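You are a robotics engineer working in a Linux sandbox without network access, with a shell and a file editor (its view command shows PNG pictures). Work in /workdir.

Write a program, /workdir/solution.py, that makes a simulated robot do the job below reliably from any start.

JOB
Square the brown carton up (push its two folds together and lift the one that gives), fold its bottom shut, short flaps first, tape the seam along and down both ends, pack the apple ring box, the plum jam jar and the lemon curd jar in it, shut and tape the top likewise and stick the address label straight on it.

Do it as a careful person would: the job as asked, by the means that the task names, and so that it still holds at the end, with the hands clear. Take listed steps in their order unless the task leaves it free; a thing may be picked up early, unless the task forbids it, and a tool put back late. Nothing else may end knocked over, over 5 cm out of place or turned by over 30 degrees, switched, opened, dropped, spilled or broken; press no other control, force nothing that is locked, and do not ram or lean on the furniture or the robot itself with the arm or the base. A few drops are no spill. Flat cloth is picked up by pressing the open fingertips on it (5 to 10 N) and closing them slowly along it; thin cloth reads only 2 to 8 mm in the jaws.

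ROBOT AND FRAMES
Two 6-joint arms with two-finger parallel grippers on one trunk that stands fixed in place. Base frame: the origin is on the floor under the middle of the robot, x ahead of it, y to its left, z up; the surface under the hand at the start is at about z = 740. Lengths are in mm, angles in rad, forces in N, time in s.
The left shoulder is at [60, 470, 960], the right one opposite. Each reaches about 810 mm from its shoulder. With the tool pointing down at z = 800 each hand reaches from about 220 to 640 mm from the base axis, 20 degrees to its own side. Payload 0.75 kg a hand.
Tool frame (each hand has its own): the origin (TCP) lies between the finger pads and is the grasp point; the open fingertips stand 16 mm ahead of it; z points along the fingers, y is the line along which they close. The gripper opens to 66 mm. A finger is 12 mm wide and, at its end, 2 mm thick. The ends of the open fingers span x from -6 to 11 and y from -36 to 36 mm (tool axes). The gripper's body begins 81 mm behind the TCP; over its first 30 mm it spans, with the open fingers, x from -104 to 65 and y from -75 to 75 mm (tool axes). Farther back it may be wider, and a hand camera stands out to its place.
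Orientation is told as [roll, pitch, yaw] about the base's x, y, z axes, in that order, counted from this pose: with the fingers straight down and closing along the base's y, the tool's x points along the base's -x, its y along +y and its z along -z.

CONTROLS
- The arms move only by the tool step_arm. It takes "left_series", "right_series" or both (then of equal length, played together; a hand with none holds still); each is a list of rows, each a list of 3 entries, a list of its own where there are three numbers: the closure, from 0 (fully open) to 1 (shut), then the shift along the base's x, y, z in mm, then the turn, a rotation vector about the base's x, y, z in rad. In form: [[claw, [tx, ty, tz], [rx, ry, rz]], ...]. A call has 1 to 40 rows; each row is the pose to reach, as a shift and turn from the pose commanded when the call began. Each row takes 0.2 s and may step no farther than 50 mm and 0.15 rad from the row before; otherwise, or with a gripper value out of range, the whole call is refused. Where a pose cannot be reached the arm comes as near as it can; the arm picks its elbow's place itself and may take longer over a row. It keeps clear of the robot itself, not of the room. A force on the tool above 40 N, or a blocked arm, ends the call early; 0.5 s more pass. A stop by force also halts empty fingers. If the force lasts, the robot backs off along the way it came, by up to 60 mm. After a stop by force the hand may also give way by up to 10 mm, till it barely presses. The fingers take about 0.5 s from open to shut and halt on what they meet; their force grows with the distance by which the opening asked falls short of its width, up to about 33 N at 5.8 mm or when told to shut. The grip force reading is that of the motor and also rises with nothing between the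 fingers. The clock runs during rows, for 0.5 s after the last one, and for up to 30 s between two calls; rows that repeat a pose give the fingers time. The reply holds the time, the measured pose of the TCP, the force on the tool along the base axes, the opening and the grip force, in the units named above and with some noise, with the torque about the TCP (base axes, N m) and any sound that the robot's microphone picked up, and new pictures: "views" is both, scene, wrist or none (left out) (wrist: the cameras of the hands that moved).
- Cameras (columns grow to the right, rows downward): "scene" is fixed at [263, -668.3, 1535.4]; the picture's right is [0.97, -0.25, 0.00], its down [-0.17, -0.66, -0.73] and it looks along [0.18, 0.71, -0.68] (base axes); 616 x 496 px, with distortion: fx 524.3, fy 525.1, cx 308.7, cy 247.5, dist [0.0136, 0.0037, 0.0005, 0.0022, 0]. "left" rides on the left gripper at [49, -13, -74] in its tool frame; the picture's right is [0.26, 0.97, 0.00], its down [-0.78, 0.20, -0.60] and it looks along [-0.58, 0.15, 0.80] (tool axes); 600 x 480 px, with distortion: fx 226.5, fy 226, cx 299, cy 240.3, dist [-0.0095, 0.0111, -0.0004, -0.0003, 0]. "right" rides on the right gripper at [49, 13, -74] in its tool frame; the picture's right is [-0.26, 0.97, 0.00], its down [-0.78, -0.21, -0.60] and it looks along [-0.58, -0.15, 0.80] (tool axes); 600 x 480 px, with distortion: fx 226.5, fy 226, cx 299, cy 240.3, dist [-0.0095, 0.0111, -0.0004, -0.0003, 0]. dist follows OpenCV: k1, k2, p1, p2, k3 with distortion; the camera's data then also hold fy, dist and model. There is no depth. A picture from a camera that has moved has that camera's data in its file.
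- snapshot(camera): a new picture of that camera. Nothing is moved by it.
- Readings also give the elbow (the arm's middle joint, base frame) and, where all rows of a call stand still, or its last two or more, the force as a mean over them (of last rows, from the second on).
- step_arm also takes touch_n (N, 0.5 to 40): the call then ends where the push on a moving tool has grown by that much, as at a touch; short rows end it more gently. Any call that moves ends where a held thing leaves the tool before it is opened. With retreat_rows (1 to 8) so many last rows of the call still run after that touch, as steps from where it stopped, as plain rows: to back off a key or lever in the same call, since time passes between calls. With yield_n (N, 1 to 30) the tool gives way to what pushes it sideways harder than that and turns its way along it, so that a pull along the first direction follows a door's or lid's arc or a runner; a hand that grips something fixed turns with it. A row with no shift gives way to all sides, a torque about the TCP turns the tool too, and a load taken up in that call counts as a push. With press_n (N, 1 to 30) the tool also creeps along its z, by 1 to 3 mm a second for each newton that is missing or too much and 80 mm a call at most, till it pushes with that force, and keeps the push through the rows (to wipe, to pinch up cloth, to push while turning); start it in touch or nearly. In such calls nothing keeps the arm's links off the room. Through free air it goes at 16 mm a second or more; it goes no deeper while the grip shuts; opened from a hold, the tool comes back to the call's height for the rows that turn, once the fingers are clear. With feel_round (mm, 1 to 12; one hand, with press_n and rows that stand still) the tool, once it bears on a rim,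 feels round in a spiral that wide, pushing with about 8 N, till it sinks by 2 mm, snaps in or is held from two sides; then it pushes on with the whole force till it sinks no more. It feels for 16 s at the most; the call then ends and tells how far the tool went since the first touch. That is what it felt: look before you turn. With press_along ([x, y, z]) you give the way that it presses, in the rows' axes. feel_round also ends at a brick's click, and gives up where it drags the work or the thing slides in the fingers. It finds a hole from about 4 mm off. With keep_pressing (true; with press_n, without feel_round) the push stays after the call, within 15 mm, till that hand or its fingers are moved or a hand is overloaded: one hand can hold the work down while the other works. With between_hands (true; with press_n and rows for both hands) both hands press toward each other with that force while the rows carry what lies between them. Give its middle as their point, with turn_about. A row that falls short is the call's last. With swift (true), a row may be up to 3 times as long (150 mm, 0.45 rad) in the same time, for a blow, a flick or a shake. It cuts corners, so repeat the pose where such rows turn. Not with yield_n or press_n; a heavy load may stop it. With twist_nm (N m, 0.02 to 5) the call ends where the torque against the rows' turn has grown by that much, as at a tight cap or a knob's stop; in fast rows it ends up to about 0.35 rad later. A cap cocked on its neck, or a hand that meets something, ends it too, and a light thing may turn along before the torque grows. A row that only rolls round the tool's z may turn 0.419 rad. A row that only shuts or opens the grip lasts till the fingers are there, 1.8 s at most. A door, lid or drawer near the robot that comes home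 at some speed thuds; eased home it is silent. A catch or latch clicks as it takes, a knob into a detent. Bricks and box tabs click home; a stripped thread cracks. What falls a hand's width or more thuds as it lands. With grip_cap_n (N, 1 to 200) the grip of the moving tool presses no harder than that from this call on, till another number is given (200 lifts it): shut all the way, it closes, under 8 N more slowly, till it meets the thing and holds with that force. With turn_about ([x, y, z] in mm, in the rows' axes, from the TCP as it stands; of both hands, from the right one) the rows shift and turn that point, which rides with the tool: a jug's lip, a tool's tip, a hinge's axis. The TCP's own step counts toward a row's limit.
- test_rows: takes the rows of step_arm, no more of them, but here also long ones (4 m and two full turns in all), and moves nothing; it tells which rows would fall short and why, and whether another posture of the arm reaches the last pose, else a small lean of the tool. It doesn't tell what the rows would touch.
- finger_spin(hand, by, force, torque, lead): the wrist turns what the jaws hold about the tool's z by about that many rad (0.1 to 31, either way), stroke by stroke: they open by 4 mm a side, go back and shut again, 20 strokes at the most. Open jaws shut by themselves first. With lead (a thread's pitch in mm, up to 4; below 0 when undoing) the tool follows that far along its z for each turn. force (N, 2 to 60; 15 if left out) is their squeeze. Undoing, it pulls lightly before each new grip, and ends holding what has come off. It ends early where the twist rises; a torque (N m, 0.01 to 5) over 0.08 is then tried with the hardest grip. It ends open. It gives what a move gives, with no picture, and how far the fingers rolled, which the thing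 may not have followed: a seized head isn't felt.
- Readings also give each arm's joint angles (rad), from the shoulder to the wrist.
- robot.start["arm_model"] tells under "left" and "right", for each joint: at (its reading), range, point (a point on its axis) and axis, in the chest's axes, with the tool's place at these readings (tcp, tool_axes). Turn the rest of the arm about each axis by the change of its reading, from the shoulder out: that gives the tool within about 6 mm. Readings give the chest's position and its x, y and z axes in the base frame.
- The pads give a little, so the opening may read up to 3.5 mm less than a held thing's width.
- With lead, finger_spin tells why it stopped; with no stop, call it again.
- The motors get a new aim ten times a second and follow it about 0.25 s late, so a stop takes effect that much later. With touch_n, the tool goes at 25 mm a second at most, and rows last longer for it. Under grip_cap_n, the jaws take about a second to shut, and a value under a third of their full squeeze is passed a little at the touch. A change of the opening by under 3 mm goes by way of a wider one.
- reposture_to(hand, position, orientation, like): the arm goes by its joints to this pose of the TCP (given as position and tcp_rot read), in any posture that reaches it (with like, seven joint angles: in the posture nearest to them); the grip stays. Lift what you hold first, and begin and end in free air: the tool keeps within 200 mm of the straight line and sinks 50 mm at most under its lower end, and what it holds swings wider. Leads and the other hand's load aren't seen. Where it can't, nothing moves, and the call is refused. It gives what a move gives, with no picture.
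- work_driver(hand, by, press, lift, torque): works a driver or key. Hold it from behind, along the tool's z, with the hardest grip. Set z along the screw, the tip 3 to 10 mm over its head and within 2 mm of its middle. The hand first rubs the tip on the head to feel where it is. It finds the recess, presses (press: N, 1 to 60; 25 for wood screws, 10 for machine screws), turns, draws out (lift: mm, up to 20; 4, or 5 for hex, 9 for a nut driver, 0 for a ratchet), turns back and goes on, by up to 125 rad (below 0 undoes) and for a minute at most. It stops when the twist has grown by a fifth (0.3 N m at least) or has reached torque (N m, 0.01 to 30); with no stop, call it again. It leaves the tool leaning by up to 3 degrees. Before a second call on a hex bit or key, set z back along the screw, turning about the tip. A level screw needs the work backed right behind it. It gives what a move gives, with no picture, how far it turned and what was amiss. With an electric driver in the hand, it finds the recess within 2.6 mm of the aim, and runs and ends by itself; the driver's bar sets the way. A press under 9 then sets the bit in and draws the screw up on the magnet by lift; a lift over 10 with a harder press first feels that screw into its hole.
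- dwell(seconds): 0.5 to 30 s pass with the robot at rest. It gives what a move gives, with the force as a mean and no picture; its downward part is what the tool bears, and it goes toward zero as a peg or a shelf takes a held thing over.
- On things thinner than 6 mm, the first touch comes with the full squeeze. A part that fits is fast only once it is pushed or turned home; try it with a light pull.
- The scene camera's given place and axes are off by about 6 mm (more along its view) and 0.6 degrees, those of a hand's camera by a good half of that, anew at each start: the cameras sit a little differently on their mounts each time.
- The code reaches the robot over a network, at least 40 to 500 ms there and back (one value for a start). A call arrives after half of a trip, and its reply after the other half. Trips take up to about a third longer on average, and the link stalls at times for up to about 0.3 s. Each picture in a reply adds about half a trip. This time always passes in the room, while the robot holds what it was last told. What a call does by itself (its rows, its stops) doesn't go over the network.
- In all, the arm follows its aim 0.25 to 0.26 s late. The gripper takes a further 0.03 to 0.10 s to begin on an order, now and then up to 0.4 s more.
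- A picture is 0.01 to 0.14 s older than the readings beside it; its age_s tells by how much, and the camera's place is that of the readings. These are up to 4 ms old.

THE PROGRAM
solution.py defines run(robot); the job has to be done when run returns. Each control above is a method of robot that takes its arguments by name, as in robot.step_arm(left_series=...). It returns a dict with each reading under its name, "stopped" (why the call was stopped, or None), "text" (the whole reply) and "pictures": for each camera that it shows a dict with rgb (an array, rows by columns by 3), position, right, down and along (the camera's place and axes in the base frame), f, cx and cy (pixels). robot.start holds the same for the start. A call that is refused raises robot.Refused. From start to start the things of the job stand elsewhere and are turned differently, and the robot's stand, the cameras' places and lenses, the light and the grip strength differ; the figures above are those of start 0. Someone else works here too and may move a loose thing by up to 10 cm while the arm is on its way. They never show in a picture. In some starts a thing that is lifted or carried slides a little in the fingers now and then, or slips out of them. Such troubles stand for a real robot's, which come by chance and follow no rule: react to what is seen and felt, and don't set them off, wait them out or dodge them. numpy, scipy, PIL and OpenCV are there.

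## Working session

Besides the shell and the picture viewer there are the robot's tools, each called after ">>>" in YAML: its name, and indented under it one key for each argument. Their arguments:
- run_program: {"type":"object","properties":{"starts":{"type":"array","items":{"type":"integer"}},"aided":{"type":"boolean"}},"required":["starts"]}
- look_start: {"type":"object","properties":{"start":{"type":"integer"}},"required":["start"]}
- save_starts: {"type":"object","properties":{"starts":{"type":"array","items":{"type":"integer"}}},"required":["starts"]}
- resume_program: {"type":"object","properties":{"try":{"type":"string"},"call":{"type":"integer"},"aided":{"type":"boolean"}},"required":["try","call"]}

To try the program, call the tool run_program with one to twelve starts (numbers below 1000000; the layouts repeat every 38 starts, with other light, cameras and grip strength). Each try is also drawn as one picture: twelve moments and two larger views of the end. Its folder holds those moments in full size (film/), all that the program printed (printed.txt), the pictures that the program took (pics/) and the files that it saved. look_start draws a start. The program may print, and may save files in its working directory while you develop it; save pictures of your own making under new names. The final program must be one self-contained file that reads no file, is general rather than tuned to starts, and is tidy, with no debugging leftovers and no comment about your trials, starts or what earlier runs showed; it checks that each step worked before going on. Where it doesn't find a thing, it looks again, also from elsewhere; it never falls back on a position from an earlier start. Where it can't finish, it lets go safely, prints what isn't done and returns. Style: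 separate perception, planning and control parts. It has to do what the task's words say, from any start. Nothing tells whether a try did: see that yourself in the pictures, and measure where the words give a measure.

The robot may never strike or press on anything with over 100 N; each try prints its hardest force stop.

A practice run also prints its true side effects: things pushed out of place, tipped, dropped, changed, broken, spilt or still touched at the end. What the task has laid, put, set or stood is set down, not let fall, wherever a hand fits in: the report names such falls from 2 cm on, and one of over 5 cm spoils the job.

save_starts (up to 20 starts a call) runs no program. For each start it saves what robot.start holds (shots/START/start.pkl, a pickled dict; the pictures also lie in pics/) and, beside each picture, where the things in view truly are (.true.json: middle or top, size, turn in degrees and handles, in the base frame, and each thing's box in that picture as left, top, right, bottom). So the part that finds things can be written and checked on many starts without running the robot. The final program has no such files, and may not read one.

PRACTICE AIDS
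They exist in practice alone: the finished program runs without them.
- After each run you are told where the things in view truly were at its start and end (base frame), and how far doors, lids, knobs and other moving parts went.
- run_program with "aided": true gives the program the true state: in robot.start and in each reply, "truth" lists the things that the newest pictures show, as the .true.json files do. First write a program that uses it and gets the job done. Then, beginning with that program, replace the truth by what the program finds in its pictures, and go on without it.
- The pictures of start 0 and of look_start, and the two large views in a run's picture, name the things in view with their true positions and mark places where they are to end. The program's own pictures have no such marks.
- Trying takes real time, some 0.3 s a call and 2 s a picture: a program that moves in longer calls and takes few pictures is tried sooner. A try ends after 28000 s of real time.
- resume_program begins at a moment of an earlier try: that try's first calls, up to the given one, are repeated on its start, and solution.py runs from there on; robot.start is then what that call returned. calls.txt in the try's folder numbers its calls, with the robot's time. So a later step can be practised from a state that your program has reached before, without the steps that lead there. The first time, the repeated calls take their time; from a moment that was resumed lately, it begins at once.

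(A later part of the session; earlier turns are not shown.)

```bash
cd /workdir; ls; ls dev tmp runs | head -120; wc -l dev/*.py
```

```text
data
dev
pics
runs
shots
solution.py
start0
tmp
dev:
__pycache__
base0.py
cal.py
cal2.py
cal3.py
cal4.py
cal_start0.pkl
e1.py
e10.py
e11.py
e2.py
e3.py
e4.py
e5.py
e6.py
e7.py
e8.py
e9.py
fake.py
gun.py
gv.py
je.py
job.py
kin.py
lib.py
mk.sh
plan.py
sq_ok.py
sv.py
vis.py

runs:
004_start0
005_start0
006_start0
007_start0
008_start0
009_start0
010_start0
010_start1
011_start0
011_start1
012_start0
013_start0
014_start0
015_start0
016_start0
017_start0
018_start0
019_start0
020_start0
021_start0
022_start0
023_start0
024_start0
025_start0
026_start0
027_start0
028_start0
029_start0
030_start0
031_start0
032_start0
033_start0
034_start0
035_start0
036_start0
037_start0
038_start0
039_start0
040_start0
041_start0
042_start0
043_start0
044_start0
045_start0
046_start0
047_start0
048_start0
049_start0
050_start0
051_start0

tmp:
L
a.png
b.png
c.png
counter
crop.py
free.py
g.py
gh.py
grid.py
hist.pkl
lay.py
lay2.py
log.txt
m0.png
m1.png
m2.png
m3.png
mont.py
r0.png
s0.png
state.pkl
tr.py
   24 dev/base0.py
   90 dev/cal.py
   28 dev/cal2.py
   24 dev/cal3.py
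   14 dev/cal4.py
   14 dev/e1.py
   15 dev/e10.py
   15 dev/e11.py
   19 dev/e2.py
   10 dev/e3.py
   16 dev/e4.py
   30 dev/e5.py
   22 dev/e6.py
   14 dev/e7.py
   31 dev/e8.py
   19 dev/e9.py
   26 dev/fake.py
   12 dev/gun.py
   13 dev/gv.py
    6 dev/je.py
  242 dev/job.py
   50 dev/kin.py
  182 dev/lib.py
   39 dev/plan.py
   30 dev/sq_ok.py
   13 dev/sv.py
   23 dev/vis.py
 1021 total
```

```bash
cd /workdir; cat dev/lib.py; cat dev/kin.py
```

```text
import sys,json,pickle,os,time,cv2,re
from plan import *
np.set_printoptions(precision=1,suppress=True,linewidth=200)
H=('left','right'); Z=V(0,0,1); X=V(1,0,0); Y=V(0,1,0)
BAND=np.radians(V(.08,.66,.40,.18,.2,.15)); SOFT=np.radians(V(.95,.17,.12,.7,.6,2.0))
def tip(p,R,*g): return (np.asarray(p,float)-R[:,2]*16,R)+g
def grav(h,q,load=None):
    def U(q):
        p,R,e,w=fk(h,q,True); u=0.8*(.67*e)[2]+0.32*(e+.35*(w-e))[2]+0.41*(e+.85*(w-e))[2]+0.115*(w+R[:,2]*45)[2]+0.6*(w+R@V(-12,0,105))[2]
        return 9.81e-3*(u+(load[0]*(p+R@load[1])[2] if load else 0))
    u=U(q); return -np.array([(U(q+d)-u)/1e-5 for d in np.eye(6)*1e-5])
def torque(h,q,F,at=V(0,0,16)):
    def P(q): p,R=fk(h,q); return p+R@at
    p=P(q); return np.array([(P(q+d)-p)@F/1e-5 for d in np.eye(6)*1e-5])*1e-3
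def iknear(h,p,R,q0):
    c=[q for q in(ik(h,p,R),ik(h,p,R,True)) if q is not None]
    return min(c,key=lambda q:np.abs(q-q0).sum()) if c else None
class Bot:
    def __init__(s,robot,cal='/workdir/dev/cal_start0.pkl',state=None):
        s.r=robot; s.o=robot.start; s.n=0; s.cal=pickle.load(open(cal,'rb'))
        s.g={h:float(np.clip(1-s.o[h+'_finger_gap']/66,0,1)) for h in H}; s.load={h:None for h in H}
        s.push={h:np.zeros(3) for h in H}; s.dir={h:np.zeros(6) for h in H}; s.qd={h:s.q(h) for h in H}
        s.c={h:fk(h,s.q(h)-SOFT*grav(h,s.q(h))) for h in H}
        s.f=open('log.txt','w'); s.T={}; s.hist=[]; s.t0=time.time(); s.mem={}
        if s.o['time']>0:
            import glob
            best=(8,None,None)
            for f in sorted(glob.glob('/workdir/runs/*/state.pkl'))[::-1][:14]:
                for k,x in pickle.load(open(f,'rb')).items():
                    e=np.abs(V(*k[1:])-np.r_[s.o['left_position'],s.o['right_position']]).max()+abs(k[0]-s.o['time'])/(1+.01*s.o['time'])
                    if e<best[0]: best=(e,f,x)
            if best[1]: s.c,s.g,s.dir,s.qd,s.load,s.n,s.T,s.mem,s.push=pickle.loads(best[2]); s.log('state from',best[1][14:],s.n,'%.1f'%best[0])
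            else: s.log('NO STATE')
        s.st={}; s.take(s.o)
    def log(s,*a): print(*a,file=s.f,flush=True)
    def keep(s):
        s.st[(s.o['time'],*s.o['left_position'],*s.o['right_position'])]=pickle.dumps((s.c,s.g,s.dir,s.qd,s.load,s.n,s.T,s.mem,s.push)); pickle.dump(s.st,open('state.pkl','wb'))
    def take(s,o):
        s.o=o
        ex_=[l for l in o.get('text','').split('\n') if l and not l.startswith(('left_','right_','left joints','right joints','time','chest','pictures','truth','stop','taken'))]
        if ex_: s.log('   txt #%d'%s.n,' | '.join(ex_)[:300])
        for t in o.get('truth') or []: s.T[t['name'].replace('brown carton ','')]=t
        s.hist.append({k:v for k,v in o.items() if k not in('pictures',)}|{'n':s.n,'cams':{c:{k:v for k,v in p.items() if k!='rgb'} for c,p in (o.get('pictures') or {}).items()},'cmd':dict(s.c),'true':{h:s.pose(h) for h in H}})
        pickle.dump(s.hist,open('hist.pkl','wb')); s.keep()
    def q(s,h): return iknear(h,np.array(s.o[h+'_position'],float),rpy(s.o[h+'_tcp_rot']),np.delete(s.o[h+'_joint angles'],2))
    def true(s,h,q): p,R=fk(h,q+np.radians(s.cal[h][:6])); return p+s.cal[h][6:9],R
    def joints(s,h,p,R,near):
        q=iknear(h,p-s.cal[h][6:9],R,near); return None if q is None else q-np.radians(s.cal[h][:6])
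    def pose(s,h): return s.true(h,s.q(h))
    def aim(s,h): return s.true(h,s.qd[h])
    def force(s,h): return np.array(s.o[h+'_wrist_force'])
    def rows(s,h,way,step,turn):
        q=s.qd[h]; p,R=s.aim(h); g=s.g[h]; out=[]
        for w in way:
            if isinstance(w,np.ndarray):
                n=1
                while True:
                    P=[fk(h,q+(w-q)*i/n) for i in range(n+1)]
                    if all(np.linalg.norm(a[0]-e[0])<step and np.linalg.norm(rv(a[1]@e[1].T))<turn for a,e in zip(P,P[1:])): break
                    n+=1
                out+=[(q+(w-q)*(i+1)/n,g) for i in range(n)]; q=w; p,R=s.true(h,q); continue
            p1=p if w[0] is None else np.asarray(w[0],float); R1=R if len(w)<2 or w[1] is None else w[1]; g1=g if len(w)<3 else w[2]
            d=p1-p; v=rv(R1@R.T); n=max(1,int(np.ceil(max(np.linalg.norm(d)/step,np.linalg.norm(v)/turn)-1e-6)))
            for i in range(n):
                q1=s.joints(h,p+d*(i+1)/n,ex(v*(i+1)/n)@R,q)
                if not ok(q1): raise RuntimeError('unreach %s %s %s'%(h,p+d*(i+1)/n,q1))
                q=q1; out.append((q,g1))
            p,R,g=p1,R1,g1
        return out
    def J(s,h,p,R,flip=False):
        q=ik(h,np.asarray(p,float)-s.cal[h][6:9],R,flip)
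        if not ok(q): raise RuntimeError('unreach J %s %s %s'%(h,p,q))
        return q-np.radians(s.cal[h][:6])
    def go(s,left=None,right=None,step=30,turn=0.1,hold=1,views=None,tag=None,fl=None,fr=None,least=1,**kw):
        W={h:(w if isinstance(w,list) else [w]) for h,w in(('left',left),('right',right)) if w is not None}
        Rw={h:s.rows(h,w,step,turn) for h,w in W.items()}
        m=max(least,*map(len,Rw.values())); n=m+hold; C={}; F1={'left':fl,'right':fr}
        for h in Rw:
            Rw[h]+=[Rw[h][-1]]*(n-len(Rw[h])); d=s.dir[h]; q0=s.qd[h]; C[h]=[]
            for i,(q,g) in enumerate(Rw[h]):
                f=s.push[h] if F1[h] is None else s.push[h]+(F1[h]-s.push[h])*min(1,(i+1)/m)
                d=np.clip(d+(q-q0)/np.radians(.12),-1,1); q0=q
                C[h].append((fk(h,q+BAND*d+SOFT*(torque(h,q,f,s.mem.get('at',{}).get(h,V(0,0,16)))-grav(h,q,s.load[h]))),g,q,d,f))
        if s.fake:
            for h in Rw:
                d=clearance(h,np.array([q+np.radians(s.cal[h][:6]) for q,g in Rw[h]]),s.shape(h),[slab(-300,200,-600,600,835)]).min()
                if d<25: s.log('   route-low platform',h,s.mem.get('stage'),round(d))
        i=0
        while i<n:
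            P={h:(C[h][i-1][0] if i else s.c[h],C[h][i][0]) for h in Rw}
            if any(np.linalg.norm(a[0]-e[0])>48 or np.linalg.norm(rv(e[1]@a[1].T))>.145 for a,e in P.values()):
                for h,(a,e) in P.items(): C[h].insert(i,(((a[0]+e[0])/2,ex(rv(e[1]@a[1].T)/2)@a[1]),*C[h][i][1:]))
                n+=1
            else: i+=1
        for k in range(0,n,40):
            a={h+'_series':[[float(g),[float(x) for x in p-s.c[h][0]],[float(x) for x in rv(R@s.c[h][1].T)]] for (p,R),g,*_ in C[h][k:k+40]] for h in Rw}
            if views and k+40>=n: a['views']=views
            s.o=o=s.r.step_arm(**a,**kw); s.n+=1
            m=re.search(r'row (\d+)',o['stopped'] or ''); i=int(m.group(1))-1 if m else -1
            for h in Rw: s.c[h],s.g[h],s.qd[h],s.dir[h],s.push[h]=C[h][k:k+40][i]
            if o['stopped']:
                s.log('   STOP #%d'%s.n,o['stopped'][:130])
                for h in Rw: s.lost(h)
            elif 'press_n' in kw or 'yield_n' in kw:
                for h in Rw: s.lost(h)
            s.take(o)
            if o['stopped']: break
        s.say(tag,Rw)
        return s.o
    def shape(s,h,g=None):
        B=hand_balls(h,66*(1-(s.g[h] if g is None else g))); x=s.mem.get('held',{}).get(h)
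        return B if x is None else np.vstack([B,x])
    def path(s,h,goal,boxes,flip=None,g=None,oq=None,margin=25):
        "joint route to a true pose (p,R); flip None = nearest branch"
        off=np.radians(s.cal[h][:6]); q0=s.qd[h]+off; oh=H[1-H.index(h)]
        C=[q for q in(ik(h,goal[0]-s.cal[h][6:9],goal[1],f) for f in((False,True) if flip is None else (flip,))) if ok(q)]
        if not C: raise RuntimeError('unreach path %s %s'%(h,goal[0]))
        q1=min(C,key=lambda q:np.linalg.norm((q-q0)*WEIGHT))
        P,r=balls(oh,(s.qd[oh] if oq is None else oq)+np.radians(s.cal[oh][:6]),s.shape(oh))
        boxes=[(c-s.cal[h][6:9],a,R) for c,a,R in boxes]
        W=route(h,q0,q1,s.shape(h,g),boxes,(P[0],r),margin)
        s.log('   route',h,len(W),np.degrees(q1).round(),'clr',clearance(h,q1,s.shape(h,g),boxes,(P[0],r)).round())
        return ([] if g is None else [(None,None,g)])+[q-off for q in W]
    def move(s,h,goal,boxes,flip=None,g=None,margin=25,**k):
        W=s.path(h,goal,boxes,flip,g,margin=margin); run=[]; q=s.qd[h]; k={'step':36,'turn':.12,**k}
        for w in W:
            if isinstance(w,np.ndarray):
                if q[4]*w[4]<0:
                    t0=q[4]/(q[4]-w[4]); dt=.25/abs(q[4]-w[4]); A=q+(w-q)*max(0,t0-dt); B=q+(w-q)*min(1,t0+dt)
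                    s.go(**{h:run+[A]},step=36,turn=.12); run=[]; s.jump(h,B)
                q=w
            run.append(w)
        s.go(**{h:run or [W[-1]]},**k)
        e=np.degrees(s.q(h)-s.qd[h])
        if np.abs(e).max()>8 and not s.fake: raise RuntimeError('lost %s'%e)
    def jump(s,h,q):
        c=fk(h,q-SOFT*grav(h,q,s.load[h])); t=s.o['time']
        if s.fake: s.go(**{h:[q]},step=36,turn=.12); return
        o=s.r.reposture_to(hand=h,position=[float(x) for x in c[0]],orientation=[float(x) for x in Rot.from_matrix(c[1]@R0).as_euler('xyz')],like=[float(x) for x in np.insert(q,2,0)])
        s.n+=1; s.c[h]=c; s.qd[h]=q; s.dir[h]=np.zeros(6); s.push[h]=np.zeros(3); s.take(o); s.log('   jump %.1fs'%(o['time']-t),np.degrees(s.q(h)-q),o['stopped'])
    def lost(s,h):
        s.qd[h]=q=s.q(h); s.c[h]=fk(h,q); s.push[h]=np.zeros(3)
    def sync(s,h):
        q=s.q(h); c=fk(h,q-SOFT*grav(h,q,s.load[h]))
        o=s.r.reposture_to(hand=h,position=[float(x) for x in c[0]],orientation=[float(x) for x in Rot.from_matrix(c[1]@R0).as_euler('xyz')],like=[float(x) for x in np.insert(q,2,0)])
        s.n+=1; s.c[h]=c; s.qd[h]=q; s.dir[h]=np.zeros(6); s.take(o)
    def say(s,tag,hs=H):
        if tag is None: return
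        for h in hs:
            p,R=s.pose(h); a=s.aim(h); s.log('#%d %s'%(s.n,tag),h[0],p,'e',p-a[0],np.degrees(rv(R@a[1].T)).round(0).astype(int),'F',s.force(h).round(0).astype(int),'gap',s.o[h+'_finger_gap'])
    def snap(s,cam):
        o=s.r.snapshot(camera=cam); s.n+=1; s.take({**s.o,**o}); return o
    def wait(s,t): o=s.r.dwell(seconds=t); s.n+=1; s.take(o)
    def tp(s,h): p,R=s.pose(h); return p+R[:,2]*16
    def frame(s):
        o=np.array(s.T['brown carton']['centre']); u=np.array(s.T['right wall']['pivot'])-o; u=unit(V(u[0],u[1],0)); return o,u,V(-u[1],u[0],0)
    def carton(s,tag=''):
        T=s.T; c=T.get('brown carton',{}); cur={t['name'][13:] for t in s.o.get('truth') or []}
        s.log('   ',tag,'C',[int(x) for x in c.get('centre')],int(c.get('yaw')),c.get('tilt'),' '.join('%s%s%.0f'%(''.join(w[0] for w in k.split()[:-1])+('W' if 'wall' in k else ''),'=' if k in cur else '~',t['now']) for k,t in sorted(T.items()) if 'now' in t and k!='back wall' and (abs(t['now'])>2 or 'wall' in k)))
    def thing(s,n):
        t=s.T.get(n,{}); s.log('    ',n,t.get('centre'),t.get('yaw'),t.get('tilt'),t.get('size'),t.get('handles'))
def variant():
    f='/workdir/tmp/counter'; n=int(open(f).read()) if os.path.exists(f) else 0
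    open(f,'w').write(str(n+1)); return n
def settle(b,n=2,tol=.6,**aims):
    for _ in range(n):
        W={}
        for h,(p,R,*g) in aims.items():
            e=b.pose(h)[0]-p
            if np.abs(e).max()>tol: W[h]=(b.aim(h)[0]-e,R)
        if not W: return
        b.go(**W,hold=1)

def follow(b,trim=None,mask=V(1,1,1),gain=.8,cap=25,tag=None,views=None,**k):
    """waypoints of both hands, one call each; position errors are integrated into trim"""
    P={h:k.pop(h) for h in H if h in k}; trim={h:np.zeros(3) for h in H} if trim is None else trim; n=len(next(iter(P.values())))
    for i in range(n):
        b.go(**{h:(P[h][i][0]+trim[h],*P[h][i][1:]) for h in P},views=views if i==n-1 else None,**{'step':8,**k})
        E={h:P[h][i][0]+P[h][i][1][:,2]*16-b.tp(h) for h in P}
        for h in P: trim[h]=np.clip(trim[h]+gain*mask*E[h],-cap,cap)
        if tag: b.carton('%s %s'%(tag,' '.join('%s e%s t%s'%(h[0],E[h].round().astype(int),trim[h].round().astype(int)) for h in P)))
    return trim
import numpy as np
from scipy.spatial.transform import Rotation as Rot
R0=np.diag([-1.,1,-1])
def rpy(r): return Rot.from_euler('xyz',r).as_matrix()@R0
def rv(R): return Rot.from_matrix(R).as_rotvec()
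def ex(v): return Rot.from_rotvec(np.asarray(v,float)).as_matrix()
def Rz(a): return ex([0,0,np.radians(a)])
def Ry(a): return ex([0,np.radians(a),0])
def Rx(a): return ex([np.radians(a),0,0])
def unit(v): v=np.asarray(v,float); return v/np.linalg.norm(v)
def V(*a): return np.array(a,float)
def tool(z,y=None,x=None):
    z=unit(z)
    if y is not None:
        y=np.asarray(y,float); y=unit(y-z*(y@z)); x=np.cross(y,z)
    else:
        x=np.asarray(x,float); x=unit(x-z*(x@z)); y=np.cross(z,x)
    return np.column_stack([x,y,z])
SH={'left':V(60,470,960),'right':V(60,-470,960)}
LO=V(-3.054,-1.815,0.035,-3.054,-1.833,-3.054); HI=V(3.054,1.222,3.107,3.054,2.199,3.054)
def _rz(a): c,s=np.cos(a),np.sin(a); return np.array([[c,-s,0],[s,c,0],[0,0,1]])
def _ry(a): c,s=np.cos(a),np.sin(a); return np.array([[c,0,s],[0,1,0],[-s,0,c]])
def fk(h,q,full=False):
    s=-1 if h=='left' else 1
    A=_rz(s*q[0])@_ry(q[1]); e=SH[h]+A@V(60,0,300)
    B=A@_ry(q[2]); w=e+B@V(0,0,300)
    C=B@_rz(s*q[3])@_ry(q[4])@_rz(s*q[5])
    p=w+C@V(0,0,200)
    return (p,C,e,w) if full else (p,C)
def ik(h,p,R,flip=False):
    s=-1 if h=='left' else 1
    w=p-R[:,2]*200-SH[h]; az=np.arctan2(w[1],w[0]); r=np.hypot(w[0],w[1]); d=np.linalg.norm(w)
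    L1=np.hypot(60,300); a0=np.arctan2(60,300)
    c=(d*d-L1*L1-300*300)/(2*L1*300)
    if abs(c)>1: return None
    b=np.arccos(c); q2=b+a0
    q1=np.arctan2(r,w[2])-np.arctan2(300*np.sin(b),L1+300*np.cos(b))-a0
    M=(_rz(az)@_ry(q1+q2)).T@R
    t=np.arccos(np.clip(M[2,2],-1,1)); u=np.arctan2(M[1,2],M[0,2]); v=np.arctan2(M[2,1],-M[2,0])
    if flip: t=-t; u=u-np.sign(u)*np.pi; v=v-np.sign(v)*np.pi
    return V(s*az,q1,q2,s*u,t,s*v)
def ok(q): return q is not None and (q>LO).all() and (q<HI).all()
CAM={'left':(V(49,-13,-74),np.column_stack([V(.26,.97,0),V(-.78,.2,-.6),V(-.58,.15,.8)])),
     'right':(V(49,13,-74),np.column_stack([V(-.26,.97,0),V(-.78,-.21,-.6),V(-.58,-.15,.8)]))}
def ortho(M): U,_,Vt=np.linalg.svd(M); return U@Vt
CAM={h:(c,ortho(M)) for h,(c,M) in CAM.items()}
def lookat(h,c,t,down):
    a=unit(np.asarray(t,float)-c); d=np.asarray(down,float); d=unit(d-a*(d@a)); r=np.cross(d,a)
    R=np.column_stack([r,d,a])@CAM[h][1].T
    return np.asarray(c,float)-R@CAM[h][0],R
```

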